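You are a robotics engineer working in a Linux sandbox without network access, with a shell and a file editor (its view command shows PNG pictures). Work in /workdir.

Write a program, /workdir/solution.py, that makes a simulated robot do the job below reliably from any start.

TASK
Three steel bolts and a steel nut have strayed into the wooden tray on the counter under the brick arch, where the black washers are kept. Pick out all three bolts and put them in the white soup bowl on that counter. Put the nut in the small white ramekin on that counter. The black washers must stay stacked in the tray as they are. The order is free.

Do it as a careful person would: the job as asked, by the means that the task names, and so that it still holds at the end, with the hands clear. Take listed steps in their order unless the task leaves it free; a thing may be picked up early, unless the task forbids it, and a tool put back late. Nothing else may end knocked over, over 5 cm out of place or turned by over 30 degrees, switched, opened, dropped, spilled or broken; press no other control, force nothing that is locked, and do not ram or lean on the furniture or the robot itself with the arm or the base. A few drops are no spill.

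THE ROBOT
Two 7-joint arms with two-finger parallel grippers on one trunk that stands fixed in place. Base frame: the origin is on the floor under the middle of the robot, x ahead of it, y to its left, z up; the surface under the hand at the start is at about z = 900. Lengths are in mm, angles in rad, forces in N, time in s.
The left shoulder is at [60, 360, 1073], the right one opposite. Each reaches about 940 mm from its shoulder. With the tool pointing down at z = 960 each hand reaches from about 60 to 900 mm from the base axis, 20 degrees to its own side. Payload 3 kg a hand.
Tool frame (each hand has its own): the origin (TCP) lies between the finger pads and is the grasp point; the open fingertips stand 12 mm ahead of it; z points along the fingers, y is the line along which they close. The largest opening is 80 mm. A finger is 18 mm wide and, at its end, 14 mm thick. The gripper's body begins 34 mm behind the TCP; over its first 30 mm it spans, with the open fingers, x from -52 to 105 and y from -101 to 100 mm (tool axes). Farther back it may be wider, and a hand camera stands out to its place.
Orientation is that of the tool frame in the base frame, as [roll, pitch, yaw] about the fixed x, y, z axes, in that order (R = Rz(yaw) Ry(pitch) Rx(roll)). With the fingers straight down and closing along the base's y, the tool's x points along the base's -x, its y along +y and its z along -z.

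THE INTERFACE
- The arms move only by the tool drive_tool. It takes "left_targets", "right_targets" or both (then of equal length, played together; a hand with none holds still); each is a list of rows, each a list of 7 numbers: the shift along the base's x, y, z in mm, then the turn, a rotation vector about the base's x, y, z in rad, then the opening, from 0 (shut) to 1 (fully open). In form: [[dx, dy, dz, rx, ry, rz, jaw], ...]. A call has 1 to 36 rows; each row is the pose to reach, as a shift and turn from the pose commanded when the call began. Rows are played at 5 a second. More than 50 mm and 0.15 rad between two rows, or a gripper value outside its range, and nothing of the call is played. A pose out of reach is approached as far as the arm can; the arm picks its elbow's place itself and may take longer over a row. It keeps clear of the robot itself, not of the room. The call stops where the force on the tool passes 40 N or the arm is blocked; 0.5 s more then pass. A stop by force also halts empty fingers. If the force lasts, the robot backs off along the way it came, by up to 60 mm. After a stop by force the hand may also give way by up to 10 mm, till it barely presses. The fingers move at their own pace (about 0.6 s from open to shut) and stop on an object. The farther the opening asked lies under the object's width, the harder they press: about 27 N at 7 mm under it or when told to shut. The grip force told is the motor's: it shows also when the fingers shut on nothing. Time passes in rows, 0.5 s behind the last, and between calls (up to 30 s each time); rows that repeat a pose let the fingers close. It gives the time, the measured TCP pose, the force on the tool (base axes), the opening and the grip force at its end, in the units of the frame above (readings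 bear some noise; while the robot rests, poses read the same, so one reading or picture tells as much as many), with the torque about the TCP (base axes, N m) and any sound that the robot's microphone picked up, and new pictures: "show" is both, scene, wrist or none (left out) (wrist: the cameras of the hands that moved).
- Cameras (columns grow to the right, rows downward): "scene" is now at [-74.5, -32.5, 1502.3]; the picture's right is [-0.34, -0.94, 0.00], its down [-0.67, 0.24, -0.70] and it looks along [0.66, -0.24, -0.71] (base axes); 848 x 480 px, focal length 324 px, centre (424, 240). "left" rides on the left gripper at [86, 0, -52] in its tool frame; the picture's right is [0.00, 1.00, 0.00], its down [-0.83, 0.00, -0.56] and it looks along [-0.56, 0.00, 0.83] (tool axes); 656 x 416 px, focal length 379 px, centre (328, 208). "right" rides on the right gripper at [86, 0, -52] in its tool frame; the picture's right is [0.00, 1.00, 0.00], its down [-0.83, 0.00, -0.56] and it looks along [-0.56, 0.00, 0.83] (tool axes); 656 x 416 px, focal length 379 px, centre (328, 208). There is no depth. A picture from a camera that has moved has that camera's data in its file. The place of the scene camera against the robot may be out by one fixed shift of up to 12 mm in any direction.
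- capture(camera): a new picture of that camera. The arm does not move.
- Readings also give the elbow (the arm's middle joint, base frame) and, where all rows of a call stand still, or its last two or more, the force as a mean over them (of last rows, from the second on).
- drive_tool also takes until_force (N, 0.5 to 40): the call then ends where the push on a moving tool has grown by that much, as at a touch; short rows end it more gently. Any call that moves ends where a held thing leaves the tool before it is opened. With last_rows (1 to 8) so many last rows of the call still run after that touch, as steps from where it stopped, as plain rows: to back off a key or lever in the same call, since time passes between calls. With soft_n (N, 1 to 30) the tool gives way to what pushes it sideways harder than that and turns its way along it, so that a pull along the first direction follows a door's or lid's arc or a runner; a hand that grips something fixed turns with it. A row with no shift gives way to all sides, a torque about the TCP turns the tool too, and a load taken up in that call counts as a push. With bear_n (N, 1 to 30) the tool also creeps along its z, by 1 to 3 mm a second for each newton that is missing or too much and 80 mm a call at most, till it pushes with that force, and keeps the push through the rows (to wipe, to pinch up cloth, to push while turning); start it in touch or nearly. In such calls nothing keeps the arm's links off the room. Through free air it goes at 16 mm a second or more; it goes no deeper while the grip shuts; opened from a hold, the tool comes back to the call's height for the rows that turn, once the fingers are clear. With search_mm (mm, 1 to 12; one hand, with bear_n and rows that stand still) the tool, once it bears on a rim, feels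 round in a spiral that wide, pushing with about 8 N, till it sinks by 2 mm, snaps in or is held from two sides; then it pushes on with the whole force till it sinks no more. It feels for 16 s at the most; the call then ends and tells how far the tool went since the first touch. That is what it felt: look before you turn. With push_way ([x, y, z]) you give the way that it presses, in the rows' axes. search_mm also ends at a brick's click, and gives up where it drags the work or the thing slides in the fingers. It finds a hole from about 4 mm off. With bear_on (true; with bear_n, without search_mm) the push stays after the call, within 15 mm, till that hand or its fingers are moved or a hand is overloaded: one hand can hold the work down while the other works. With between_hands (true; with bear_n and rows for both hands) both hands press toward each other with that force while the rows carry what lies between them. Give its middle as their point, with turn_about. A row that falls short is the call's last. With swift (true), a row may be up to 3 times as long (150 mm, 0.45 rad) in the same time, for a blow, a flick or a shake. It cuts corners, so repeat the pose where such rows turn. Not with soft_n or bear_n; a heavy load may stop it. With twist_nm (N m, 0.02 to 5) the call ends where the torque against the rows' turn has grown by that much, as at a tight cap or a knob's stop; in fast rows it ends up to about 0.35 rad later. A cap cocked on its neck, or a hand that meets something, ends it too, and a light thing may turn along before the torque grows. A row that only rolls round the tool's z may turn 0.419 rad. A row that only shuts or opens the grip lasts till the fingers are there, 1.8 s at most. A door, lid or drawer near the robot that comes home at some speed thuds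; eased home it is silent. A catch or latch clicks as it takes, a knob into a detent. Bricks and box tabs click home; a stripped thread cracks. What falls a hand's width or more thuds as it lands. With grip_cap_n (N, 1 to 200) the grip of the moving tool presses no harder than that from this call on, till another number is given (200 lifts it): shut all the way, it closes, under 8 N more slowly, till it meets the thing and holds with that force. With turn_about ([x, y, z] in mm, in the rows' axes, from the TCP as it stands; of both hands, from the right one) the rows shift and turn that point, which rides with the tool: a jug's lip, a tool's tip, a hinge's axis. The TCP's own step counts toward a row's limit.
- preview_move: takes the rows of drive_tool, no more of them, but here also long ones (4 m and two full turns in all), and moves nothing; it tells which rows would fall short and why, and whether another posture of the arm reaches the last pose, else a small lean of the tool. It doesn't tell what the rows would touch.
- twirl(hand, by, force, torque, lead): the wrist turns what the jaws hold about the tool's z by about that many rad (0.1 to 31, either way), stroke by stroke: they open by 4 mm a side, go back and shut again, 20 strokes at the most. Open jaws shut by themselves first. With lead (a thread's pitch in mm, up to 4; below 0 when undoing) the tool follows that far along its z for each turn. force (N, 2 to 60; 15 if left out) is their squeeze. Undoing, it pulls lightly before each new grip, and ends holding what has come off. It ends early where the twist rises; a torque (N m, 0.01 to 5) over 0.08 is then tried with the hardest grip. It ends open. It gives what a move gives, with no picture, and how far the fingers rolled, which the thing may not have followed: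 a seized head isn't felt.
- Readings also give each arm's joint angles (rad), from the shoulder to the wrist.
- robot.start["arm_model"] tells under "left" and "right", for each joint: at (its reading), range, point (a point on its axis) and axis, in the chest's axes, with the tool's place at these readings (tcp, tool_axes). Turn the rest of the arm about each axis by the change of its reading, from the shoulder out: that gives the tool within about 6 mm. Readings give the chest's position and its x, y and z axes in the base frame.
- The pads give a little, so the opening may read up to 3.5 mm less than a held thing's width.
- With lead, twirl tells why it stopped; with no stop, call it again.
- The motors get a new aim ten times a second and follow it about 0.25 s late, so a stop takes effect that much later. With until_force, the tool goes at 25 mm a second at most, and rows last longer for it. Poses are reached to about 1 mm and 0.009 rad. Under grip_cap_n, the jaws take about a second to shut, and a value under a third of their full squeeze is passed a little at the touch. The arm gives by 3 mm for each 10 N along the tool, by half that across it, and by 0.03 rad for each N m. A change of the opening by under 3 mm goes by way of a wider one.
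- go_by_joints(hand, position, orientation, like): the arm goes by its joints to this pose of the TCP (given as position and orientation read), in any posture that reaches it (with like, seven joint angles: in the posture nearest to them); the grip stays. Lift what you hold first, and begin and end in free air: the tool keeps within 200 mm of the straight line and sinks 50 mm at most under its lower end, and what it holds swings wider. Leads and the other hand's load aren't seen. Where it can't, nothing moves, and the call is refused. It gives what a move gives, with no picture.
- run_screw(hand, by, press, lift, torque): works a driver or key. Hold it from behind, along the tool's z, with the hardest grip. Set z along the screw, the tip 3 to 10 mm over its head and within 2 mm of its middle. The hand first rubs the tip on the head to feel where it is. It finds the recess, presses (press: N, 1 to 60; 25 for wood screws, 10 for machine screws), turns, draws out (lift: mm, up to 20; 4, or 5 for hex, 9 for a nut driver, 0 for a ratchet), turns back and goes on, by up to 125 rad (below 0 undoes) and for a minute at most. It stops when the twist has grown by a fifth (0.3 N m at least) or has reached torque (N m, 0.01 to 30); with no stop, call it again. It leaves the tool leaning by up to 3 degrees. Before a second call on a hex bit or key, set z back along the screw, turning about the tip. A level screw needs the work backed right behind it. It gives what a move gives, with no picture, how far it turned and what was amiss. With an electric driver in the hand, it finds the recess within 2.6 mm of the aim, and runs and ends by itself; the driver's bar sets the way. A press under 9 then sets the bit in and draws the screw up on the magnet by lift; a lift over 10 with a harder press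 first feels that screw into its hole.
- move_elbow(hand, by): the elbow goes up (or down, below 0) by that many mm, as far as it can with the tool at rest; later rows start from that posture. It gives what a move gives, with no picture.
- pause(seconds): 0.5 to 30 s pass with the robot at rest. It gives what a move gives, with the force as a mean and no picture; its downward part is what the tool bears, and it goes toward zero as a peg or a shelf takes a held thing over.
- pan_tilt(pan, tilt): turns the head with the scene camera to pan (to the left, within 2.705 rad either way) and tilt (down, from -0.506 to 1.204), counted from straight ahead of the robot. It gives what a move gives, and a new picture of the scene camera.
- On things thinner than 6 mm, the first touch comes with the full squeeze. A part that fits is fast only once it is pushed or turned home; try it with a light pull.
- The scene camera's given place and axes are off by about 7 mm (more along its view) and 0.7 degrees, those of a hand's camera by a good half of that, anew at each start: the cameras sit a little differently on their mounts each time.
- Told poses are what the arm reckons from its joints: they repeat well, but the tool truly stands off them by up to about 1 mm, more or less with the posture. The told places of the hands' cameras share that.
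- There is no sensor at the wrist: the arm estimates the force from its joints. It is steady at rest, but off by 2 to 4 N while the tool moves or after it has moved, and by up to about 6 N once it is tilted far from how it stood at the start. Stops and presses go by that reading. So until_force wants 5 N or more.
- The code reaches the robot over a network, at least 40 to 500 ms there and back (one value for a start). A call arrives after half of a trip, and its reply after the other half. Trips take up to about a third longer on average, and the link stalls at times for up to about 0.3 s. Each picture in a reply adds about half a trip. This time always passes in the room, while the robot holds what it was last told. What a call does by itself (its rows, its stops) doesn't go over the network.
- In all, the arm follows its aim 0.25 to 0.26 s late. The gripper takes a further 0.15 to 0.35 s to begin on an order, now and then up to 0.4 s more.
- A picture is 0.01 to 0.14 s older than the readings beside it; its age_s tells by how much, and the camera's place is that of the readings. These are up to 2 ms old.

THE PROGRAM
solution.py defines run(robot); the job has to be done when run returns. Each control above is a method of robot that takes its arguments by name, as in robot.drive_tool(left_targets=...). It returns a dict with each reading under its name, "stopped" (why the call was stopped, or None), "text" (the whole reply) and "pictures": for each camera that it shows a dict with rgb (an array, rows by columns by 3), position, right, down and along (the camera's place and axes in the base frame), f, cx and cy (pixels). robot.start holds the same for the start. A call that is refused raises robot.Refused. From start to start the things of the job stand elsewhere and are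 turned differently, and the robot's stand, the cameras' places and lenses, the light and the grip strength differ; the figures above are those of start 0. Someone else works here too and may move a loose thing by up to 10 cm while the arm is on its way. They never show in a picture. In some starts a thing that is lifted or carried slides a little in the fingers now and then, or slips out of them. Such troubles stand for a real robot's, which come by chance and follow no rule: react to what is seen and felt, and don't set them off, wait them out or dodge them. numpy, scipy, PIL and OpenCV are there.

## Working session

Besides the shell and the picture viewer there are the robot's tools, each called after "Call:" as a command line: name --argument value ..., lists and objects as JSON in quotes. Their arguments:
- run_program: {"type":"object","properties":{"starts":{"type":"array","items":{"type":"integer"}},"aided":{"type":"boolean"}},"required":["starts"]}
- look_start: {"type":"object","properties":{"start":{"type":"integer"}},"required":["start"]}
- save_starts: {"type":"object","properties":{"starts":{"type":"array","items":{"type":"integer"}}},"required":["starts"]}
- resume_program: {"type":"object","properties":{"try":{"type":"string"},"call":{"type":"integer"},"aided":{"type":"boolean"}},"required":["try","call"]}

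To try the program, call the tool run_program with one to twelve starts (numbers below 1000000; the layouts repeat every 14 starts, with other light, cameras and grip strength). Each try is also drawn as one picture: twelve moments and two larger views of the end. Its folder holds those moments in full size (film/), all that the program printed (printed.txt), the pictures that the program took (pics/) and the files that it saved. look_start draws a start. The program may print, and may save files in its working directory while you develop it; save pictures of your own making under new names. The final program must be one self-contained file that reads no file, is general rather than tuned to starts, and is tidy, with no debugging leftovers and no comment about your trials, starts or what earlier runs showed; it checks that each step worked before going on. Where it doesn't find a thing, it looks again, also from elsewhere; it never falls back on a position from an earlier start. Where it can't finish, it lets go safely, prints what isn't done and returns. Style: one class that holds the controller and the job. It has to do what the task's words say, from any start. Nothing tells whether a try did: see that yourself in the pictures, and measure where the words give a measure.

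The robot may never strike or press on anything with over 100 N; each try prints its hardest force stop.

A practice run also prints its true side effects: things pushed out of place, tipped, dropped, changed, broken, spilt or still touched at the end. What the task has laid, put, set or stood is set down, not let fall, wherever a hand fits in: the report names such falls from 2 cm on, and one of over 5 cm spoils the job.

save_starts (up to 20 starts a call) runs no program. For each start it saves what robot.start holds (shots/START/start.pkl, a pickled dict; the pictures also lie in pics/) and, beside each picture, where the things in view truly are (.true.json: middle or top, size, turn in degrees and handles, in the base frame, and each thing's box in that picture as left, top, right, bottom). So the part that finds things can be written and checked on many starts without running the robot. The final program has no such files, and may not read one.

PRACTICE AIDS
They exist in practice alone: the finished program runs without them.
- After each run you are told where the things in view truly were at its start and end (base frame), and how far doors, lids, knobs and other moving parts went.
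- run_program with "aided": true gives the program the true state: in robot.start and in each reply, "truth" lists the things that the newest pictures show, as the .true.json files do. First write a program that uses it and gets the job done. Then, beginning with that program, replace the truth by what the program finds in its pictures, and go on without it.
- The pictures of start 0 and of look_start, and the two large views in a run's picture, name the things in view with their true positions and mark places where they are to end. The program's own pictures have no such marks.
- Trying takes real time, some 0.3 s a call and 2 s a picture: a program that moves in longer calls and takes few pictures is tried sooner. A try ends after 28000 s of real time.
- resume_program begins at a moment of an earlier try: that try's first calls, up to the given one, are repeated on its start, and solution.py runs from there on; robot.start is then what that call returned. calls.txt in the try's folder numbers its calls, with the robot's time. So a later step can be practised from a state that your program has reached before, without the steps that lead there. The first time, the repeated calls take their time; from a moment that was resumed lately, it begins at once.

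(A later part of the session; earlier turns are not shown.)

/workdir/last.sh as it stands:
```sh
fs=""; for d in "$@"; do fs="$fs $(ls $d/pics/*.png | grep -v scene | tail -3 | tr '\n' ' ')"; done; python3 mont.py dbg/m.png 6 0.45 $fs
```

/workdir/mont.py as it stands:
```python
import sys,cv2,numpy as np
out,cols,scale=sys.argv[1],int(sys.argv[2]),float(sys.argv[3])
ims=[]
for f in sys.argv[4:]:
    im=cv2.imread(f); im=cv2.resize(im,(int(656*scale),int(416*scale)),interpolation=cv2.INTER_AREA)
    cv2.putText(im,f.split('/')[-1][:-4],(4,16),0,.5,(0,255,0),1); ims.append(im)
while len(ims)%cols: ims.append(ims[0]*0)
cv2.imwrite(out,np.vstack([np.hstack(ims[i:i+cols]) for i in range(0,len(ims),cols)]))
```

```bash
cd /workdir && sed -n 800,1200p sol.py
```

```text
        """How a part sits in a hand that grips it at this pose."""
        axes = self.tool_axes(pose)
        points = (self.body(part) - pose[:3]) @ axes
        return SimpleNamespace(part=part, width=width, points=points, middle=(part.pose[:3] - pose[:3]) @ axes,
                               frame=axes.T @ self.frame(part.pose), yaw=pose[3])

    def plan_release(self, hand, load, spots, spot_costs):
        """The pose over one of the spots from which the load has the least way left to settle, or None."""
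        options = product(range(len(spots)), SIDE[hand] * np.arange(-1.2, 3.7, 0.15), np.arange(-0.2, 0.85, 0.1))
        index, yaw, pitch = np.array(list(options)).T
        xy, rest = spots[index.astype(int)], self.floor(spots).min() + PARTS[load.part.kind].rest[0]
        poses = np.column_stack([xy, np.full_like(yaw, rest), yaw, pitch, np.zeros_like(yaw)])
        poses[:, :3] -= self.tool_axes(poses) @ load.middle
        cost = spot_costs[index.astype(int)] + 2 * np.abs(yaw - load.yaw) + 10 * pitch ** 2
        keep = self.workable(hand, poses)
        if not keep.any():
            return None
        poses, cost = poses[keep], cost[keep]
        pile = self.lowest(poses, load.points) - poses[:, 2]
        fall = np.maximum(self.lowest(poses, self.hand_points(load.width + 6, load.width)) - poses[:, 2], pile)
        cost += fall + pile + 3 * np.maximum(fall - 15, 0)
        best = np.argmin(cost)
        return SimpleNamespace(pose=poses[best] + fall[best] * UP, fall=fall[best], pile=pile[best], cost=cost[best])

    def plan_delivery(self, hand, load):
        """A release in the part's vessel; while more are to come, it keeps off the middle."""
        goal = PARTS[load.part.kind].goal
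        offsets = np.array(list(product(np.linspace(-1, 1, 7), repeat=2))) * (18 if goal == "bowl" else 9)
        more = sum(part.kind == load.part.kind and not self.is_home(part) for part in self.parts) > 1
        costs = 0.3 * np.abs(np.linalg.norm(offsets, axis=1) - 18 * more)
        plan = self.plan_release(hand, load, self.places[goal][:2] + offsets, costs)
        return plan if plan and plan.fall < 42 else None

    def plan_relay(self, hand, load):
        """A release on bare counter, away from its border, where both hands reach."""
        spots = self.grid((450, -270), (790, 271), 15.0).reshape(-1, 2)
        gaps = [self.distance(spots, part.pose) - 30 for part in self.lying()]
        room, inland = np.min([self.room[self.cell(spots)], *gaps], 0), self.inland[self.cell(spots)]
        cost = (0.5 * np.maximum(70 - room, 0) + 10 * np.maximum(42 - room, 0) + 0.7 * np.maximum(110 - inland, 0)
                + 0.02 * self.distance(spots, self.pose(hand)) + 0.3 * np.maximum(self.shared_reach(spots) - 740, 0)
                + sum(0.3 * np.maximum(115 + self.depth_in(shape.goal, spots), 0) for shape in PARTS.values()))
        best = np.argsort(cost)[:40]
        return self.plan_release(hand, load, spots[best], cost[best])

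    def shared_reach(self, xy):
        return np.max([self.distance(xy, shoulder) for shoulder in SHOULDERS.values()], 0)

    def carry_risk(self, hand, load, poses):
        """The cost of carrying a load at these poses: near the washers, the brink, a rim or the wrong vessel."""
        axes = self.tool_axes(poses).swapaxes(1, 2)
        points, corners = (poses[:, None, :3] + offsets @ axes for offsets in (load.points[::5], HAND_CORNERS))
        depth = self.depth_in("tray", points)
        return (1 + 1200 * np.exp(-self.distance(points, self.washers.place).min(1) / 13)
                + 0.004 * np.maximum(100 - self.inland[self.cell(poses)], 0) ** 2
                + 3 * ((depth.min(1) < 10) & (depth.max(1) > 0))
                + sum(2 * (self.depth_in(PARTS[kind].goal, poses) > -40) for kind in PARTS if kind != load.part.kind)
                + 10 * (~self.open[self.cell(corners)]).sum(1) + 300 * ~self.reaches(hand, poses))

    def plan_route(self, hand, load, end):
        """The poses along the least risky way for a load; the hand turns on the way, and leans out where it must."""
        start = self.pose(hand)
        lattice = self.grid(np.minimum(start, end)[:2] - DETOUR, np.maximum(start, end)[:2] + DETOUR, 12.0)
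        spots = np.vstack([start[:2], end[:2], lattice.reshape(-1, 2)])
        behind, ahead = self.distance(spots, start), self.distance(spots, end)
        poses = np.hstack([spots, end[2:] + (start - end)[2:] * (ahead / (behind + ahead + 1e-6))[:, None]])
        for _ in range(12):
            too_far = np.linalg.norm(self.wrist(hand, poses[2:]), axis=1) > FULL_STRETCH
            poses[2:] += too_far[:, None] * np.array([0, 0, 0.7, 0, 0.025, 0])
        risk = self.carry_risk(hand, load, poses)
        i, j = KDTree(spots).query_pairs(28, output_type="ndarray").T
        costs = (self.distance(spots[i], spots[j]) + 2) * (risk[i] + risk[j])
        graph = coo_matrix((costs, (i, j)), shape=(len(spots), len(spots)))
        following = csgraph.dijkstra(graph, directed=False, indices=1, return_predecessors=True)[1]
        route = [following[0]]
        while route[-1] != 1:
            route.append(following[route[-1]])
        return poses[route]

    def plan_transfer(self, part):
        """The best grip on a part, and whether the part must go by way of the counter."""
        self.map_heights(part)
        options = []
        for hand in HANDS:
            grips = self.plan_grips(hand, part)
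            by_pitch = {round(grip.pose[4], 1): grip for grip in reversed(grips)}
            for grip in sorted(by_pitch.values(), key=lambda grip: grip.cost)[:4]:
                delivery = self.plan_delivery(hand, self.in_hand(part, grip.pose, grip.width))
                if delivery:
                    options.append((grip.cost + delivery.cost + 5 * (hand != self.hand), grip, False))
            if grips:
                options.append((grips[0].cost + (150 if self.shared_reach(part.pose) < 770 else 60), grips[0], True))
        return min(options, key=lambda option: option[0])[1:] if options else (None, False)

    def plan_view(self, hand, point, height, yaw, slant=(0, 0)):
        """A pose in reach, near this yaw, from which the camera looks at a point; or None.

        The line of sight's level part is as near to the slant as can be, and the hand keeps over mapped counter.
        """
        yaws, pitch, roll = self.choices(yaw + np.arange(-3.2, 3.3, 0.1), np.arange(0, 1.25, 0.05),
                                         (0, -0.35, 0.35, -0.7, 0.7))
        poses = np.column_stack([np.zeros((len(yaws), 3)), yaws, pitch, roll])
        axes = self.tool_axes(poses)
        camera, sight, corners = axes @ CAMERA, axes @ SIGHT, HAND_CORNERS @ axes.swapaxes(1, 2)
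        above = height + camera[:, 2] - np.minimum(corners[..., 2].min(1), 0)
        poses[:, :3] = [*point[:2], COUNTER] - camera + sight * (above / sight[:, 2])[:, None]
        unmapped = ~self.open[self.cell(poses[:, None, :3] + corners)]
        cost = np.abs(yaws - yaw) + 0.7 * np.abs(roll) + 10 * ((sight[:, :2] - slant) ** 2).sum(1) + unmapped.sum(1)
        cost[~self.reaches(hand, poses)] = np.inf
        return poses[np.argmin(cost)] if np.isfinite(cost.min()) else None

    # --------------------------------------------------------------- looking

    def look(self):
        """Takes a picture with the hand in use and brings what is known up to date."""
        view = self.describe(self.capture(self.hand))
        self.follow_holders(view)
        if not self.shifted:
            self.follow_parts(view)
        return view

    def look_at(self, point, height, slant=(0, 0)):
        """Looks at a point from a height, with the hand in use if that is handy; gives the view, or None."""
        handy = self.load or self.distance(point, SHOULDERS[self.hand]) < 860
        hand = self.hand if handy else min(HANDS, key=lambda hand: self.distance(point, SHOULDERS[hand]))
        x, y = point[:2] - SHOULDERS[hand][:2]
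        pose = self.plan_view(hand, point, height, np.arctan2(y, x), slant)
        if pose is None:
            return None
        self.use(hand)
        self.travel(hand, pose, None if self.load else FULL_OPENING)
        return self.look()

    def survey(self):
        """Calibrates the cameras, maps the counter and finds the tray and the vessels."""
        views = [self.make_view(hand, self.robot.start["pictures"][hand]) for hand in HANDS]
        for stations in SURVEYS:
            for hand, *pose in stations:
                arrived = self.move(hand, np.array([*pose, 0]) + COUNTER * UP)
                views.append(self.capture(hand))
                if not arrived:
                    self.use(OTHER[hand])
            self.calibrate(views)
            self.map_counter(views)
            self.places = {name: self.locate(views, name, AREA) for name in HOLDERS}
            missing = [name for name in HOLDERS if self.places[name] is None]
            if not missing:
                self.map_room()
                return
        raise RuntimeError(f"the {' and the '.join(missing)} could not be found")

    def take_stock(self):
        """Finds the washers and the parts in the tray."""
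        for height in (200, 280):
            view = self.look_at(self.places["tray"], height)
            self.washers = self.find_washers(view)
            if self.washers:
                break
        else:
            raise RuntimeError("the washers could not be found")
        middle = self.places["tray"]
        for kind, shape in PARTS.items():
            guess = [*middle[:2], self.floor(middle) + shape.rest[0], 0, shape.rest[1], 0]
            self.parts += [SimpleNamespace(kind=kind, pose=np.array(guess), lost=True, attempts=0, failed_grips=[])
                           for _ in range(shape.count)]
        self.follow_parts(view)

    def find_holder(self, name):
        """Finds a holder again that seems to have been moved; what lay in it has gone along."""
        print(f"The {name} is not seen where it was; looking for it.")
        old, views = self.places[name], []
        for height, slant in ((200, (0, 0)), (260, (-0.2, 0)), (330, (0.1, 0)), (330, (-0.2, 0))):
            views += filter(None, [self.look_at(old, height, slant)])
            new = self.locate(views, name, old[:2] + [[-height], [height]]) if len(views) > 1 else None
            if new is not None:
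                break
        else:
            raise RuntimeError(f"the {name} could not be found again")
        if self.distance(new, old) < 5:
            self.least_fit[name] /= 2
        for part in self.parts:
            part.pose[:2] += (new - old)[:2] * (self.depth_in(name, part.pose) > 0 and self.floor(part.pose) > COUNTER)
        self.places[name] = new
        self.shifted.discard(name)
        self.map_room()
        if name == "tray":
            self.washers = self.find_washers(views[-1]) or self.washers

    def find_holders(self):
        for name in HOLDERS:
            if name in self.shifted:
                self.find_holder(name)

    def stations(self, spot):
        """(point, height, slant) for looking at a spot; near the bowl, the last ones look in under its wall."""
        stations = [(spot, 170, (0, 0)), (spot, 130, (-0.33, 0)), (spot, 130, (0, -0.33))]
        bowl = self.places["bowl"][:2]
        if self.distance(spot, bowl) < 125:
            side = np.arctan2(*(spot - bowl)[::-1])
            stations += [(bowl + 75 * out, 110, -0.65 * out) for out in self.heading(side + np.array([0, 0.8, -0.8]))]
        return stations

    def search(self, part):
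        """Looks for a lost part from several sides, first where it was last and then further around."""
        print(f"Looking for a {part.kind}.")
        ring = part.pose[:2] + 160 * self.heading(part.attempts + np.arange(6) * np.pi / 3)
        for spot in (part.pose[:2].copy(), *ring[self.inland[self.cell(ring)] > 20]):
            views = []
            for station in self.stations(spot):
                views += filter(None, [self.look_at(*station)])
                if self.shifted or not (part.lost or part.attempts > 3):
                    return
            for sighting in self.fit_askew(views[:3], part.kind, spot) if len(views) > 1 else ():
                if sighting.fit > 0.5 and self.credible(views[:3], sighting, part):
                    part.pose, part.lost = sighting.pose, False
                    break
            if not part.lost:
                return
        part.attempts += MAX_ATTEMPTS // 2

    # ------------------------------------------------------------------- job

    def approach(self, part, plan):
        """Goes to just above a planned pose and looks once more; tells whether the part lies as planned for."""
        face = self.face(part)
        self.use(plan.hand)
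        arrived = self.travel(plan.hand, plan.pose + 45 * UP, plan.opening)
        if arrived:
            self.look()
        if part.lost or not arrived:
            part.failed_grips.append(plan.pose)
        elif not self.shifted and self.distance(self.face(part), face).max() <= 6:
            return True
        print(f"The {part.kind} cannot be reached as planned; starting over.")
        return False

    def pick(self, part, grip):
        """Grips a part; tells whether it is in the hand."""
        hand, planned = grip.hand, part.pose.copy()
        if not self.approach(part, grip):
            return False
        target = grip.pose + np.pad((part.pose - planned)[:2], (0, 4))
        if self.move(hand, target + 35 * UP):
            self.descend(hand, target, 12 if grip.grounded else 1.6)
        if self.pose(hand)[2] < target[2] + 3:
            self.move(hand, self.at_height(target, self.pose(hand)[2] + 1.6))
            self.set_fingers(hand, 0)
            width = self.reading[hand + "_width"]
            if self.holding(hand) and width < grip.width + 2.5:
                self.load = self.in_hand(part, self.pose(hand), width)
                return True
            self.set_fingers(hand, min(width + 15, grip.opening))
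        print(f"The fingers did not get the {part.kind}, or not it alone; looking again.")
        part.failed_grips.append(target)
        part.lost = True
        return False

    def set_down(self, relay):
        """Carries the load to its vessel or to the counter, checks the place from above and lets go down there."""
        hand, load, goal = self.hand, self.load, PARTS[self.load.part.kind].goal
        for _ in range(6):
            self.use(hand)
            risen = self.rise(hand)
            if not self.holding(hand):
                return False
            if not risen:
                continue
            self.find_holders()
            self.map_heights(load.part)
            plan = (None if relay else self.plan_delivery(hand, load)) or self.plan_relay(hand, load)
            if plan is None or not self.holding(hand):
                return False
            above, planned = self.at_height(plan.pose, CARRY_LEVEL), self.places[goal]
            if not self.move(hand, *self.plan_route(hand, load, above), step=30):
                continue
            self.follow_holders(self.capture(hand))
            shift = np.pad((self.places[goal] - planned)[:2], (0, 4))
            if self.shifted or not self.move(hand, above + shift - 5 * UP) or not self.holding(hand):
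                continue
            self.descend(hand, plan.pose + shift, 0)
            if self.holding(hand) and self.pose(hand)[2] - plan.pose[2] < max(35 - plan.fall, 4):
                self.release(plan.pile - 2)
                return True
        return False

    def release(self, pile=0.0):
        self.set_fingers(self.hand, self.reading[self.hand + "_width"] + 7)
        self.note_landing(self.pose(self.hand), pile)

    def note_landing(self, pose, pile=0.0):
        """Notes where to expect the load, which left the hand at this pose; it counts as lost till it is seen."""
        part, axes = self.load.part, self.tool_axes(pose)
        middle, frame = pose[:3] + axes @ self.load.middle, axes @ self.load.frame
        (height, slope), yaw = PARTS[part.kind].rest, np.arctan2(-frame[0, 1], frame[1, 1])
        part.pose = np.array([*middle[:2], self.floor(middle) + height + pile, yaw, slope, 0])
        part.lost, self.load = True, None

    def let_go(self):
        """Sets the load down on bare counter, or failing that where the hand is."""
        self.map_heights(self.load.part)
        plan = self.plan_relay(self.hand, self.load)
        if plan:
            self.travel(self.hand, self.at_height(plan.pose, CARRY_LEVEL))
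        self.descend(self.hand, self.at_height(self.pose(self.hand), COUNTER + FINGERTIP + 3), 0)
        self.release()

    def drag(self, plan, force):
        """Lowers the fingertips onto a thing and draws it along; tells whether they went the whole way."""
        hand = plan.hand
        self.descend(hand, plan.pose, 16)
        touched = self.reading["stopped"] and self.pose(hand)[2] < plan.pose[2] + 8
        return touched and self.move(hand, self.pose(hand) + plan.shift, step=3, bear_n=force)

    def free(self, part):
        """Makes room round a part that no grip fits; it counts as lost till it is seen again."""
        plan = self.plan_freeing(part)
        by_bowl = self.floor(part.pose) == COUNTER and self.depth_in("bowl", self.body(part)).max() > -40
        if plan and self.approach(part, plan):
            print(f"There is no room to grip the {part.kind}; drawing it into the open.")
            if self.drag(plan, 5):
                part.pose = part.pose + plan.shift
            else:
                part.failed_grips.append(plan.pose)
        elif not plan and by_bowl and not self.bowl_drawn:
            plan = self.plan_uncovering(part)
            if plan and self.approach(part, plan):
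                print(f"The {part.kind} lies too close to the bowl; easing the bowl aside.")
                self.drag(plan, 10)
                self.bowl_drawn = True
                self.shifted.add("bowl")
        part.lost = True

    def transfer(self, part):
        """Takes a part to its vessel or to the other hand's reach, and looks where it has come to lie."""
        grip, relay = self.plan_transfer(part)
        if grip is None:
            self.free(part)
            return
        if not self.pick(part, grip):
            return
        if not self.set_down(relay):
            if self.holding(self.hand):
                self.let_go()
            else:
                print(f"The {part.kind} slipped out of the fingers.")
                row = np.argmin(np.linalg.norm(self.trail - self.pose(self.hand), axis=1))
                self.note_landing(self.trail[max(row - SLIP_FELT_AFTER_ROWS, 0)])
        pose = self.plan_view(self.hand, part.pose, 110, self.pose(self.hand)[3])
        if pose is not None and self.travel(self.hand, pose, FULL_OPENING):
            self.look()

    def unfinished(self):
        return [part for part in self.parts if part.lost or not self.is_home(part)]

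    def order(self, part):
        """Parts are taken from the bowl's side on; one that gives trouble waits till the others are out of the way."""
        return part.attempts // 4, not part.attempts, self.distance(part.pose, self.places["bowl"])

    def sort_parts(self):
        while True:
            self.find_holders()
            todo = [part for part in self.unfinished() if part.attempts < MAX_ATTEMPTS]
            if not todo:
                return
            part = min(todo, key=self.order)
            if part.lost:
                self.search(part)
            if not part.lost and not self.shifted and not self.is_home(part):
                self.transfer(part)
            part.attempts += 1

    def check_washers(self):
        now = self.find_washers(self.look_at(self.places["tray"], 200))
        if not now or now.area > 1.5 * self.washers.area or self.distance(now.place, self.washers.place) > 15:
            raise RuntimeError("the washers were not seen to stand as they did")

    def work(self):
        """Does the job, looks it over once more, clears the hands away and says how it stands."""
        faults = []
        try:
            self.survey()
            self.take_stock()
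            self.sort_parts()
            for shape in PARTS.values():
                self.look_at(self.places[shape.goal], 130)
            self.sort_parts()
            self.check_washers()
        except (RuntimeError, ValueError, IndexError, cv2.error, self.robot.Refused) as error:
            faults.append(str(error) if self.parts else f"{error}, so nothing was moved")
        if self.load:
            self.let_go()
        for hand in (self.hand, OTHER[self.hand]):
            self.park(hand)
        faults += [f"a {part.kind} {'was not seen' if part.lost else 'is not'} in the {PARTS[part.kind].goal}"
                   for part in self.unfinished()]
        print(f"Not done: {'; '.join(faults)}." if faults else "Done: the bolts and the nut are in their vessels.")


def run(robot):
    Sorter(robot).work()
```

View /workdir/dbg/m2.png

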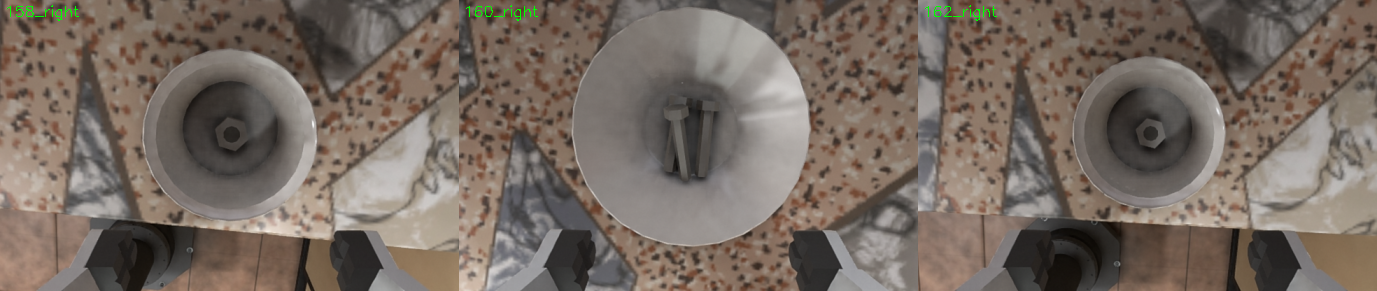

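Call:
run_program --starts '[3013,3014,3015,3016,3017,3018,3019,3020,3021,3022,3023,3024]' --aided false

```text
start 3013: the program ran to its end; ended at 258 s after 114 calls; force stops 0; side effects: none; picture: runs/022_start3013/film.png
truly, at the start (base frame, mm): bolt middle [782.0, 205.0, 912.0], turned 180.0 degrees; soup bowl middle [645.0, -167.0, 924.0], turned -129.0 degrees; bolt middle [702.0, 85.0, 912.0], turned 180.0 degrees; bolt middle [782.0, 85.0, 912.0], turned 180.0 degrees; nut middle [702.0, 205.0, 911.0], turned -180.0 degrees; ramekin middle [641.0, -364.0, 925.0], turned 75.0 degrees; tap washer middle [742.0, 145.0, 909.0], turned -180.0 degrees; tap washer middle [742.0, 145.0, 915.0], turned 180.0 degrees; tap washer middle [742.0, 145.0, 921.0], turned 180.0 degrees; fruit tray middle [742.0, 145.0, 917.0], turned -180.0 degrees; batter jug middle [659.0, 452.0, 955.0], turned 150.0 degrees; wafer iron switch middle [860.0, 382.0, 927.0], turned to -11.0 degrees (shut -11.0, open 11.0); wafer iron lid middle [986.0, 370.0, 977.0], turned to -0.0 degrees (shut 0.0, open 92.0); blender dial middle [920.0, -492.0, 987.0], turned to 0.0 degrees (shut 0.0, open 100.0)
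truly, at the end (base frame, mm): bolt middle [645.0, -168.0, 911.0], turned 177.0 degrees; soup bowl middle [645.0, -167.0, 924.0], turned -129.0 degrees; bolt middle [644.0, -152.0, 911.0], turned -174.0 degrees; bolt middle [642.0, -187.0, 911.0], turned 174.0 degrees; nut middle [641.0, -363.0, 909.0], turned -168.0 degrees; ramekin middle [641.0, -364.0, 925.0], turned 74.0 degrees; tap washer middle [742.0, 145.0, 921.0], turned -180.0 degrees; batter jug middle [659.0, 452.0, 955.0], turned 150.0 degrees; air fryer heat knob middle [880.0, -762.0, 1135.0], turned to 0.0 degrees (shut 0.0, open 150.0)
truly, parts that move: wafer iron switch turns from -11 (shut) to 11 (open) degrees: -11 at the start, -11 to -11 on the way, -11 at the end; wafer iron lid turns from 0 (shut) to 92 (open) degrees: -0 at the start, -0 to -0 on the way, -0 at the end; blender dial turns from 0 (shut) to 100 (open) degrees: 0 at the start, 0 to 0 on the way, 0 at the end; air fryer heat knob turns from 0 (shut) to 150 (open) degrees: 0 at the start, 0 to 0 on the way, 0 at the end; air fryer timer turns from 0 (shut) to 240 (open) degrees: 0 at the start, 0 to 0 on the way, 0 at the end
The fingers did not get the nut, or not it alone; looking again.
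Looking for a nut.
Done: the bolts and the nut are in their vessels.

start 3014: the program ran to its end; ended at 280 s after 121 calls; force stops 0; side effects: none; picture: runs/022_start3014/film.png
truly, at the start (base frame, mm): bolt middle [832.0, 155.0, 912.0], turned 180.0 degrees; soup bowl middle [642.0, -182.0, 924.0], turned -89.0 degrees; bolt middle [752.0, 35.0, 912.0], turned 180.0 degrees; bolt middle [832.0, 35.0, 912.0], turned 180.0 degrees; nut middle [752.0, 155.0, 911.0], turned 180.0 degrees; ramekin middle [847.0, -207.0, 925.0], turned 12.0 degrees; tap washer middle [792.0, 95.0, 909.0], turned 180.0 degrees; tap washer middle [792.0, 95.0, 915.0], turned 180.0 degrees; tap washer middle [792.0, 95.0, 921.0], turned 180.0 degrees; batter jug middle [709.0, 402.0, 955.0], turned 150.0 degrees; fruit tray middle [792.0, 95.0, 917.0], turned 180.0 degrees
truly, at the end (base frame, mm): bolt middle [633.0, -185.0, 912.0], turned -173.0 degrees; soup bowl middle [642.0, -182.0, 924.0], turned -89.0 degrees; bolt middle [634.0, -171.0, 911.0], turned -163.0 degrees; bolt middle [642.0, -197.0, 911.0], turned 178.0 degrees; ramekin middle [847.0, -207.0, 925.0], turned 12.0 degrees; tap washer middle [792.0, 95.0, 921.0], turned 180.0 degrees; batter jug middle [709.0, 402.0, 955.0], turned 150.0 degrees
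truly, parts that move: wafer iron switch turns from -11 (shut) to 11 (open) degrees: -11 at the start, -11 to -11 on the way, -11 at the end; wafer iron lid turns from 0 (shut) to 92 (open) degrees: -0 at the start, -0 to -0 on the way, -0 at the end; blender dial turns from 0 (shut) to 100 (open) degrees: 0 at the start, 0 to 0 on the way, 0 at the end; air fryer heat knob turns from 0 (shut) to 150 (open) degrees: 0 at the start, 0 to 0 on the way, 0 at the end
Done: the bolts and the nut are in their vessels.

start 3015: the program ran to its end; ended at 295 s after 107 calls; force stops 0; side effects: none; picture: runs/022_start3015/film.png
truly, at the start (base frame, mm): bolt middle [732.0, 155.0, 912.0], turned 180.0 degrees; soup bowl middle [566.0, -395.0, 924.0], turned 110.0 degrees; bolt middle [652.0, 35.0, 912.0], turned 180.0 degrees; bolt middle [732.0, 35.0, 912.0], turned 180.0 degrees; nut middle [652.0, 155.0, 911.0], turned -180.0 degrees; ramekin middle [802.0, -291.0, 925.0], turned -122.0 degrees; tap washer middle [692.0, 95.0, 909.0], turned -180.0 degrees; tap washer middle [692.0, 95.0, 915.0], turned 180.0 degrees; tap washer middle [692.0, 95.0, 921.0], turned 180.0 degrees; batter jug middle [609.0, 402.0, 955.0], turned 150.0 degrees; fruit tray middle [692.0, 95.0, 917.0], turned -180.0 degrees; wafer iron switch middle [810.0, 332.0, 927.0], turned to -11.0 degrees (shut -11.0, open 11.0)
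truly, at the end (base frame, mm): bolt middle [560.0, -394.0, 920.0], turned 93.0 degrees; soup bowl middle [566.0, -395.0, 924.0], turned 110.0 degrees; bolt middle [565.0, -406.0, 911.0], turned -180.0 degrees; bolt middle [567.0, -381.0, 911.0], turned 178.0 degrees; nut middle [803.0, -291.0, 909.0], turned -178.0 degrees; ramekin middle [802.0, -291.0, 925.0], turned -122.0 degrees; tap washer middle [692.0, 95.0, 921.0], turned 180.0 degrees; batter jug middle [609.0, 402.0, 955.0], turned 150.0 degrees; air fryer heat knob middle [830.0, -812.0, 1135.0], turned to 0.0 degrees (shut 0.0, open 150.0); blender lid middle [950.0, -585.0, 1267.0], turned -118.0 degrees; blender dial middle [870.0, -542.0, 987.0], turned to 0.0 degrees (shut 0.0, open 100.0)
truly, parts that move: wafer iron switch turns from -11 (shut) to 11 (open) degrees: -11 at the start, -11 to -11 on the way, -11 at the end; wafer iron lid turns from 0 (shut) to 92 (open) degrees: -0 at the start, -0 to -0 on the way, -0 at the end; scale pan slides from 0 (shut) to 20 (open) mm: 0 at the start, 0 to 0 on the way, 0 at the end; scale needle turns from 0 (shut) to 365 (open) degrees: 0 at the start, 0 to 0 on the way, 0 at the end; blender dial turns from 0 (shut) to 100 (open) degrees: 0 at the start, 0 to 0 on the way, 0 at the end; air fryer heat knob turns from 0 (shut) to 150 (open) degrees: 0 at the start, 0 to 0 on the way, 0 at the end
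The nut cannot be reached as planned; starting over.
Looking for a nut.
Done: the bolts and the nut are in their vessels.

start 3016: the program ran to its end; ended at 317 s after 148 calls; force stops 0; side effects: none; picture: runs/022_start3016/film.png
truly, at the start (base frame, mm): bolt middle [782.0, 205.0, 912.0], turned 180.0 degrees; soup bowl middle [835.0, -199.0, 924.0], turned 89.0 degrees; bolt middle [702.0, 85.0, 912.0], turned 180.0 degrees; bolt middle [782.0, 85.0, 912.0], turned 180.0 degrees; nut middle [702.0, 205.0, 911.0], turned 180.0 degrees; ramekin middle [780.0, -382.0, 925.0], turned 88.0 degrees; tap washer middle [742.0, 145.0, 909.0], turned 180.0 degrees; tap washer middle [742.0, 145.0, 915.0], turned 180.0 degrees; tap washer middle [742.0, 145.0, 921.0], turned 180.0 degrees; fruit tray middle [742.0, 145.0, 917.0], turned 180.0 degrees; batter jug middle [659.0, 452.0, 955.0], turned 150.0 degrees
truly, at the end (base frame, mm): bolt middle [826.0, -197.0, 911.0], turned -170.0 degrees; soup bowl middle [835.0, -199.0, 924.0], turned 89.0 degrees; bolt middle [831.0, -181.0, 911.0], turned -171.0 degrees; bolt middle [829.0, -212.0, 911.0], turned 179.0 degrees; nut middle [779.0, -382.0, 909.0], turned 159.0 degrees; ramekin middle [780.0, -382.0, 925.0], turned 88.0 degrees; batter jug middle [659.0, 452.0, 955.0], turned 150.0 degrees; air fryer heat knob middle [880.0, -763.0, 1135.0], turned to 0.0 degrees (shut 0.0, open 150.0)
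truly, parts that move: wafer iron switch turns from -11 (shut) to 11 (open) degrees: -11 at the start, -11 to -11 on the way, -11 at the end; wafer iron lid turns from 0 (shut) to 92 (open) degrees: -0 at the start, -0 to -0 on the way, -0 at the end; blender dial turns from 0 (shut) to 100 (open) degrees: 0 at the start, 0 to 0 on the way, 0 at the end; air fryer heat knob turns from 0 (shut) to 150 (open) degrees: 0 at the start, 0 to 0 on the way, 0 at the end; air fryer timer turns from 0 (shut) to 240 (open) degrees: 0 at the start, 0 to 0 on the way, 0 at the end
The nut slipped out of the fingers.
Done: the bolts and the nut are in their vessels.

start 3017: the program ran to its end; ended at 234 s after 103 calls; force stops 0; side effects: none; picture: runs/022_start3017/film.png
truly, at the start (base frame, mm): bolt middle [732.0, 155.0, 912.0], turned 180.0 degrees; soup bowl middle [705.0, -191.0, 924.0], turned 73.0 degrees; bolt middle [652.0, 35.0, 912.0], turned 180.0 degrees; bolt middle [732.0, 35.0, 912.0], turned 180.0 degrees; nut middle [652.0, 155.0, 911.0], turned 180.0 degrees; ramekin middle [695.0, -399.0, 925.0], turned 17.0 degrees; tap washer middle [692.0, 95.0, 909.0], turned 180.0 degrees; tap washer middle [692.0, 95.0, 915.0], turned 180.0 degrees; tap washer middle [692.0, 95.0, 921.0], turned 180.0 degrees; fruit tray middle [692.0, 95.0, 917.0], turned 180.0 degrees; batter jug middle [609.0, 402.0, 955.0], turned 150.0 degrees; wafer iron switch middle [810.0, 332.0, 927.0], turned to -11.0 degrees (shut -11.0, open 11.0); blender dial middle [870.0, -543.0, 987.0], turned to 0.0 degrees (shut 0.0, open 100.0); wafer iron lid middle [936.0, 320.0, 977.0], turned to -0.0 degrees (shut 0.0, open 92.0)
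truly, at the end (base frame, mm): bolt middle [709.0, -189.0, 911.0], turned -179.0 degrees; soup bowl middle [705.0, -191.0, 924.0], turned 73.0 degrees; bolt middle [704.0, -172.0, 911.0], turned -177.0 degrees; bolt middle [703.0, -205.0, 911.0], turned 175.0 degrees; nut middle [695.0, -399.0, 909.0], turned -175.0 degrees; ramekin middle [695.0, -399.0, 925.0], turned 17.0 degrees; tap washer middle [692.0, 95.0, 921.0], turned 180.0 degrees; batter jug middle [609.0, 402.0, 955.0], turned 150.0 degrees; air fryer heat knob middle [830.0, -813.0, 1135.0], turned to 0.0 degrees (shut 0.0, open 150.0); blender lid middle [950.0, -585.0, 1267.0], turned -118.0 degrees; blender dial middle [870.0, -543.0, 987.0], turned to 0.0 degrees (shut 0.0, open 100.0)
truly, parts that move: wafer iron switch turns from -11 (shut) to 11 (open) degrees: -11 at the start, -11 to -11 on the way, -11 at the end; blender dial turns from 0 (shut) to 100 (open) degrees: 0 at the start, 0 to 0 on the way, 0 at the end; wafer iron lid turns from 0 (shut) to 92 (open) degrees: -0 at the start, -0 to -0 on the way, -0 at the end; scale pan slides from 0 (shut) to 20 (open) mm: 0 at the start, 0 to 0 on the way, 0 at the end; air fryer heat knob turns from 0 (shut) to 150 (open) degrees: 0 at the start, 0 to 0 on the way, 0 at the end
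Done: the bolts and the nut are in their vessels.

start 3018: the program ran to its end; ended at 231 s after 99 calls; force stops 0; side effects: none; picture: runs/022_start3018/film.png
truly, at the start (base frame, mm): bolt middle [732.0, 205.0, 912.0], turned 180.0 degrees; soup bowl middle [657.0, -87.0, 924.0], turned -4.0 degrees; bolt middle [652.0, 85.0, 912.0], turned 180.0 degrees; bolt middle [732.0, 85.0, 912.0], turned 180.0 degrees; nut middle [652.0, 205.0, 911.0], turned 180.0 degrees; ramekin middle [601.0, -291.0, 925.0], turned -64.0 degrees; tap washer middle [692.0, 145.0, 909.0], turned 180.0 degrees; tap washer middle [692.0, 145.0, 915.0], turned 180.0 degrees; tap washer middle [692.0, 145.0, 921.0], turned 180.0 degrees; fruit tray middle [692.0, 145.0, 917.0], turned 180.0 degrees; batter jug middle [609.0, 452.0, 955.0], turned 150.0 degrees; wafer iron switch middle [810.0, 382.0, 927.0], turned to -11.0 degrees (shut -11.0, open 11.0)
truly, at the end (base frame, mm): bolt middle [658.0, -91.0, 911.0], turned 177.0 degrees; soup bowl middle [657.0, -87.0, 924.0], turned -4.0 degrees; bolt middle [655.0, -74.0, 911.0], turned -178.0 degrees; bolt middle [654.0, -108.0, 911.0], turned 174.0 degrees; nut middle [607.0, -291.0, 909.0], turned 175.0 degrees; ramekin middle [602.0, -290.0, 925.0], turned -65.0 degrees; tap washer middle [692.0, 145.0, 921.0], turned 180.0 degrees; batter jug middle [609.0, 452.0, 955.0], turned 150.0 degrees; air fryer heat knob middle [830.0, -763.0, 1135.0], turned to 0.0 degrees (shut 0.0, open 150.0); blender dial middle [870.0, -493.0, 987.0], turned to 0.0 degrees (shut 0.0, open 100.0)
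truly, parts that move: wafer iron switch turns from -11 (shut) to 11 (open) degrees: -11 at the start, -11 to -11 on the way, -11 at the end; wafer iron lid turns from 0 (shut) to 92 (open) degrees: -0 at the start, -0 to -0 on the way, -0 at the end; blender dial turns from 0 (shut) to 100 (open) degrees: 0 at the start, 0 to 0 on the way, 0 at the end; air fryer heat knob turns from 0 (shut) to 150 (open) degrees: 0 at the start, 0 to 0 on the way, 0 at the end
Done: the bolts and the nut are in their vessels.

start 3019: the program ran to its end; ended at 305 s after 139 calls; force stops 0; side effects: none; picture: runs/022_start3019/film.png
truly, at the start (base frame, mm): bolt middle [832.0, 255.0, 912.0], turned 180.0 degrees; soup bowl middle [917.0, -191.0, 924.0], turned 141.0 degrees; bolt middle [752.0, 135.0, 912.0], turned 180.0 degrees; bolt middle [832.0, 135.0, 912.0], turned 180.0 degrees; nut middle [752.0, 255.0, 911.0], turned 180.0 degrees; ramekin middle [661.0, -327.0, 925.0], turned -33.0 degrees; tap washer middle [792.0, 195.0, 909.0], turned 180.0 degrees; tap washer middle [792.0, 195.0, 915.0], turned 180.0 degrees; tap washer middle [792.0, 195.0, 921.0], turned 180.0 degrees; fruit tray middle [792.0, 195.0, 917.0], turned 180.0 degrees; batter jug middle [709.0, 502.0, 955.0], turned 150.0 degrees
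truly, at the end (base frame, mm): bolt middle [920.0, -188.0, 912.0], turned -180.0 degrees; soup bowl middle [917.0, -191.0, 924.0], turned 141.0 degrees; bolt middle [916.0, -171.0, 911.0], turned -179.0 degrees; bolt middle [912.0, -204.0, 911.0], turned 178.0 degrees; nut middle [661.0, -327.0, 909.0], turned -175.0 degrees; ramekin middle [661.0, -327.0, 925.0], turned -33.0 degrees; tap washer middle [792.0, 195.0, 921.0], turned 180.0 degrees; batter jug middle [709.0, 502.0, 955.0], turned 150.0 degrees
truly, parts that move: wafer iron switch turns from -11 (shut) to 11 (open) degrees: -11 at the start, -11 to -11 on the way, -11 at the end; wafer iron lid turns from 0 (shut) to 92 (open) degrees: -0 at the start, -0 to -0 on the way, -0 at the end; blender dial turns from 0 (shut) to 100 (open) degrees: 0 at the start, 0 to 0 on the way, 0 at the end; air fryer heat knob turns from 0 (shut) to 150 (open) degrees: 0 at the start, 0 to 0 on the way, 0 at the end; air fryer timer turns from 0 (shut) to 240 (open) degrees: 0 at the start, 0 to 0 on the way, 0 at the end
Done: the bolts and the nut are in their vessels.

start 3020: the program ran to its end; ended at 318 s after 139 calls; force stops 0; side effects: none; picture: runs/022_start3020/film.png
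truly, at the start (base frame, mm): bolt middle [832.0, 155.0, 912.0], turned 180.0 degrees; soup bowl middle [853.0, -208.0, 924.0], turned 98.0 degrees; bolt middle [752.0, 35.0, 912.0], turned 180.0 degrees; bolt middle [832.0, 35.0, 912.0], turned 180.0 degrees; nut middle [752.0, 155.0, 911.0], turned 180.0 degrees; ramekin middle [829.0, -484.0, 925.0], turned -138.0 degrees; tap washer middle [792.0, 95.0, 909.0], turned 180.0 degrees; tap washer middle [792.0, 95.0, 915.0], turned 180.0 degrees; tap washer middle [792.0, 95.0, 921.0], turned 180.0 degrees; batter jug middle [709.0, 402.0, 955.0], turned 150.0 degrees; fruit tray middle [792.0, 95.0, 917.0], turned 180.0 degrees
truly, at the end (base frame, mm): bolt middle [845.0, -212.0, 911.0], turned -167.0 degrees; soup bowl middle [853.0, -208.0, 924.0], turned 98.0 degrees; bolt middle [846.0, -196.0, 911.0], turned -158.0 degrees; bolt middle [853.0, -226.0, 911.0], turned -178.0 degrees; ramekin middle [829.0, -484.0, 925.0], turned -138.0 degrees; tap washer middle [792.0, 95.0, 921.0], turned 180.0 degrees; batter jug middle [709.0, 402.0, 955.0], turned 150.0 degrees
truly, parts that move: wafer iron switch turns from -11 (shut) to 11 (open) degrees: -11 at the start, -11 to -11 on the way, -11 at the end; wafer iron lid turns from 0 (shut) to 92 (open) degrees: -0 at the start, -0 to -0 on the way, -0 at the end; air fryer basket slides from 0 (shut) to 160 (open) mm: 0 at the start, 0 to 0 on the way, 0 at the end
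Done: the bolts and the nut are in their vessels.

start 3021: the program ran to its end; ended at 266 s after 121 calls; force stops 0; side effects: none; picture: runs/022_start3021/film.png
truly, at the start (base frame, mm): bolt middle [782.0, 205.0, 912.0], turned 180.0 degrees; soup bowl middle [669.0, -116.0, 924.0], turned 70.0 degrees; bolt middle [702.0, 85.0, 912.0], turned 180.0 degrees; bolt middle [782.0, 85.0, 912.0], turned 180.0 degrees; nut middle [702.0, 205.0, 911.0], turned 180.0 degrees; ramekin middle [660.0, -542.0, 925.0], turned -94.0 degrees; tap washer middle [742.0, 145.0, 909.0], turned 180.0 degrees; tap washer middle [742.0, 145.0, 915.0], turned 180.0 degrees; tap washer middle [742.0, 145.0, 921.0], turned 180.0 degrees; fruit tray middle [742.0, 145.0, 917.0], turned 180.0 degrees; batter jug middle [659.0, 452.0, 955.0], turned 150.0 degrees; blender dial middle [920.0, -493.0, 987.0], turned to 0.0 degrees (shut 0.0, open 100.0)
truly, at the end (base frame, mm): bolt middle [668.0, -112.0, 911.0], turned -178.0 degrees; soup bowl middle [669.0, -116.0, 924.0], turned 70.0 degrees; bolt middle [667.0, -130.0, 911.0], turned 178.0 degrees; bolt middle [664.0, -97.0, 911.0], turned -167.0 degrees; ramekin middle [660.0, -542.0, 925.0], turned -94.0 degrees; tap washer middle [742.0, 145.0, 921.0], turned 180.0 degrees; batter jug middle [659.0, 452.0, 955.0], turned 150.0 degrees; air fryer heat knob middle [880.0, -763.0, 1135.0], turned to 0.0 degrees (shut 0.0, open 150.0)
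truly, parts that move: blender dial turns from 0 (shut) to 100 (open) degrees: 0 at the start, 0 to 0 on the way, 0 at the end; wafer iron switch turns from -11 (shut) to 11 (open) degrees: -11 at the start, -11 to -11 on the way, -11 at the end; wafer iron lid turns from 0 (shut) to 92 (open) degrees: -0 at the start, -0 to -0 on the way, -0 at the end; air fryer heat knob turns from 0 (shut) to 150 (open) degrees: 0 at the start, 0 to 0 on the way, 0 at the end; air fryer timer turns from 0 (shut) to 240 (open) degrees: 0 at the start, 0 to 0 on the way, 0 at the end; air fryer basket slides from 0 (shut) to 160 (open) mm: 0 at the start, 0 to 0 on the way, 0 at the end
Done: the bolts and the nut are in their vessels.

start 3022: the program ran to its end; ended at 288 s after 114 calls; force stops 0; side effects: none; picture: runs/022_start3022/film.png
truly, at the start (base frame, mm): bolt middle [782.0, 155.0, 912.0], turned 180.0 degrees; soup bowl middle [757.0, -188.0, 924.0], turned -87.0 degrees; bolt middle [702.0, 35.0, 912.0], turned 180.0 degrees; bolt middle [782.0, 35.0, 912.0], turned 180.0 degrees; nut middle [702.0, 155.0, 911.0], turned 180.0 degrees; ramekin middle [572.0, -224.0, 925.0], turned -172.0 degrees; tap washer middle [742.0, 95.0, 909.0], turned 180.0 degrees; tap washer middle [742.0, 95.0, 915.0], turned 180.0 degrees; tap washer middle [742.0, 95.0, 921.0], turned 180.0 degrees; batter jug middle [659.0, 402.0, 955.0], turned 150.0 degrees; fruit tray middle [742.0, 95.0, 917.0], turned 180.0 degrees; wafer iron switch middle [860.0, 332.0, 927.0], turned to -11.0 degrees (shut -11.0, open 11.0)
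truly, at the end (base frame, mm): bolt middle [749.0, -183.0, 911.0], turned 172.0 degrees; soup bowl middle [757.0, -188.0, 924.0], turned -87.0 degrees; bolt middle [756.0, -168.0, 911.0], turned 179.0 degrees; bolt middle [756.0, -200.0, 911.0], turned 179.0 degrees; nut middle [572.0, -224.0, 909.0], turned -150.0 degrees; ramekin middle [572.0, -224.0, 925.0], turned -172.0 degrees; tap washer middle [742.0, 95.0, 921.0], turned 180.0 degrees; batter jug middle [659.0, 402.0, 955.0], turned 150.0 degrees
truly, parts that move: wafer iron switch turns from -11 (shut) to 11 (open) degrees: -11 at the start, -11 to -11 on the way, -11 at the end; wafer iron lid turns from 0 (shut) to 92 (open) degrees: -0 at the start, -0 to -0 on the way, -0 at the end; blender dial turns from 0 (shut) to 100 (open) degrees: 0 at the start, 0 to 0 on the way, 0 at the end; air fryer heat knob turns from 0 (shut) to 150 (open) degrees: 0 at the start, 0 to 0 on the way, 0 at the end; air fryer timer turns from 0 (shut) to 240 (open) degrees: 0 at the start, 0 to 0 on the way, 0 at the end
The fingers did not get the bolt, or not it alone; looking again.
Looking for a bolt.
Done: the bolts and the nut are in their vessels.

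start 3023: the program ran to its end; ended at 284 s after 114 calls; force stops 0; side effects: none; picture: runs/022_start3023/film.png
truly, at the start (base frame, mm): bolt middle [782.0, 155.0, 912.0], turned 180.0 degrees; soup bowl middle [612.0, -156.0, 924.0], turned -12.0 degrees; bolt middle [702.0, 35.0, 912.0], turned 180.0 degrees; bolt middle [782.0, 35.0, 912.0], turned 180.0 degrees; nut middle [702.0, 155.0, 911.0], turned 180.0 degrees; ramekin middle [623.0, -404.0, 925.0], turned 130.0 degrees; tap washer middle [742.0, 95.0, 909.0], turned 180.0 degrees; tap washer middle [742.0, 95.0, 915.0], turned 180.0 degrees; tap washer middle [742.0, 95.0, 921.0], turned 180.0 degrees; fruit tray middle [742.0, 95.0, 917.0], turned 180.0 degrees; batter jug middle [659.0, 402.0, 955.0], turned 150.0 degrees; wafer iron switch middle [860.0, 332.0, 927.0], turned to -11.0 degrees (shut -11.0, open 11.0)
truly, at the end (base frame, mm): bolt middle [614.0, -154.0, 911.0], turned 175.0 degrees; soup bowl middle [612.0, -156.0, 924.0], turned -12.0 degrees; bolt middle [611.0, -172.0, 911.0], turned 173.0 degrees; bolt middle [612.0, -136.0, 911.0], turned 177.0 degrees; nut middle [623.0, -404.0, 909.0], turned 159.0 degrees; ramekin middle [623.0, -404.0, 925.0], turned 130.0 degrees; tap washer middle [742.0, 95.0, 921.0], turned 180.0 degrees; batter jug middle [659.0, 402.0, 955.0], turned 150.0 degrees
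truly, parts that move: wafer iron switch turns from -11 (shut) to 11 (open) degrees: -11 at the start, -11 to -11 on the way, -11 at the end; wafer iron lid turns from 0 (shut) to 92 (open) degrees: -0 at the start, -0 to -0 on the way, -0 at the end; blender dial turns from 0 (shut) to 100 (open) degrees: 0 at the start, 0 to 0 on the way, 0 at the end; air fryer heat knob turns from 0 (shut) to 150 (open) degrees: 0 at the start, 0 to 0 on the way, 0 at the end
The bolt slipped out of the fingers.
Done: the bolts and the nut are in their vessels.

start 3024: the program ran to its end; ended at 239 s after 101 calls; force stops 0; side effects: none; picture: runs/022_start3024/film.png
truly, at the start (base frame, mm): bolt middle [782.0, 155.0, 912.0], turned 180.0 degrees; soup bowl middle [782.0, -218.0, 924.0], turned 160.0 degrees; bolt middle [702.0, 35.0, 912.0], turned 180.0 degrees; bolt middle [782.0, 35.0, 912.0], turned 180.0 degrees; nut middle [702.0, 155.0, 911.0], turned 180.0 degrees; ramekin middle [786.0, -386.0, 925.0], turned 95.0 degrees; tap washer middle [742.0, 95.0, 909.0], turned 180.0 degrees; tap washer middle [742.0, 95.0, 915.0], turned 180.0 degrees; tap washer middle [742.0, 95.0, 921.0], turned 180.0 degrees; fruit tray middle [742.0, 95.0, 917.0], turned 180.0 degrees; batter jug middle [659.0, 402.0, 955.0], turned 150.0 degrees; wafer iron switch middle [860.0, 332.0, 927.0], turned to -11.0 degrees (shut -11.0, open 11.0); wafer iron lid middle [986.0, 320.0, 977.0], turned to -0.0 degrees (shut 0.0, open 92.0); wafer iron middle [990.0, 320.0, 930.0], turned -90.0 degrees
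truly, at the end (base frame, mm): bolt middle [774.0, -222.0, 920.0], turned 102.0 degrees; soup bowl middle [782.0, -218.0, 924.0], turned 160.0 degrees; bolt middle [776.0, -201.0, 911.0], turned -163.0 degrees; bolt middle [781.0, -229.0, 911.0], turned -180.0 degrees; nut middle [784.0, -386.0, 909.0], turned 158.0 degrees; ramekin middle [786.0, -386.0, 925.0], turned 95.0 degrees; tap washer middle [742.0, 95.0, 921.0], turned 180.0 degrees; batter jug middle [659.0, 402.0, 955.0], turned 150.0 degrees
truly, parts that move: wafer iron switch turns from -11 (shut) to 11 (open) degrees: -11 at the start, -11 to -11 on the way, -11 at the end; wafer iron lid turns from 0 (shut) to 92 (open) degrees: -0 at the start, -0 to -0 on the way, -0 at the end; blender dial turns from 0 (shut) to 100 (open) degrees: 0 at the start, 0 to 0 on the way, 0 at the end; air fryer heat knob turns from 0 (shut) to 150 (open) degrees: 0 at the start, 0 to 0 on the way, 0 at the end; air fryer timer turns from 0 (shut) to 240 (open) degrees: 0 at the start, 0 to 0 on the way, 0 at the end
Done: the bolts and the nut are in their vessels.
```

```bash
cd /workdir && bash last.sh runs/022_start30* && cmp sol.py solution.py && echo same && cmp solution.py runs/022_start3024/solution.py && echo "same as run" && grep -H -v '^Done' runs/02[12]_start30*/printed.txt; echo; grep -n -i -E 'open\(|truth|pickle|imwrite|np\.load|np\.save|sleep' solution.py
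```

```text
same
same as run
runs/021_start3002/printed.txt:The bolt cannot be reached as planned; starting over.
runs/021_start3005/printed.txt:Looking for a bolt.
runs/021_start3005/printed.txt:Looking for a bolt.
runs/021_start3007/printed.txt:The bolt cannot be reached as planned; starting over.
runs/021_start3008/printed.txt:The bolt slipped out of the fingers.
runs/021_start3009/printed.txt:The nut slipped out of the fingers.
runs/021_start3010/printed.txt:The bolt slipped out of the fingers.
runs/021_start3010/printed.txt:The bolt slipped out of the fingers.
runs/021_start3012/printed.txt:The bolt cannot be reached as planned; starting over.
runs/021_start3012/printed.txt:Looking for a bolt.
runs/022_start3013/printed.txt:The fingers did not get the nut, or not it alone; looking again.
runs/022_start3013/printed.txt:Looking for a nut.
runs/022_start3015/printed.txt:The nut cannot be reached as planned; starting over.
runs/022_start3015/printed.txt:Looking for a nut.
runs/022_start3016/printed.txt:The nut slipped out of the fingers.
runs/022_start3022/printed.txt:The fingers did not get the bolt, or not it alone; looking again.
runs/022_start3022/printed.txt:Looking for a bolt.
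runs/022_start3023/printed.txt:The bolt slipped out of the fingers.
```

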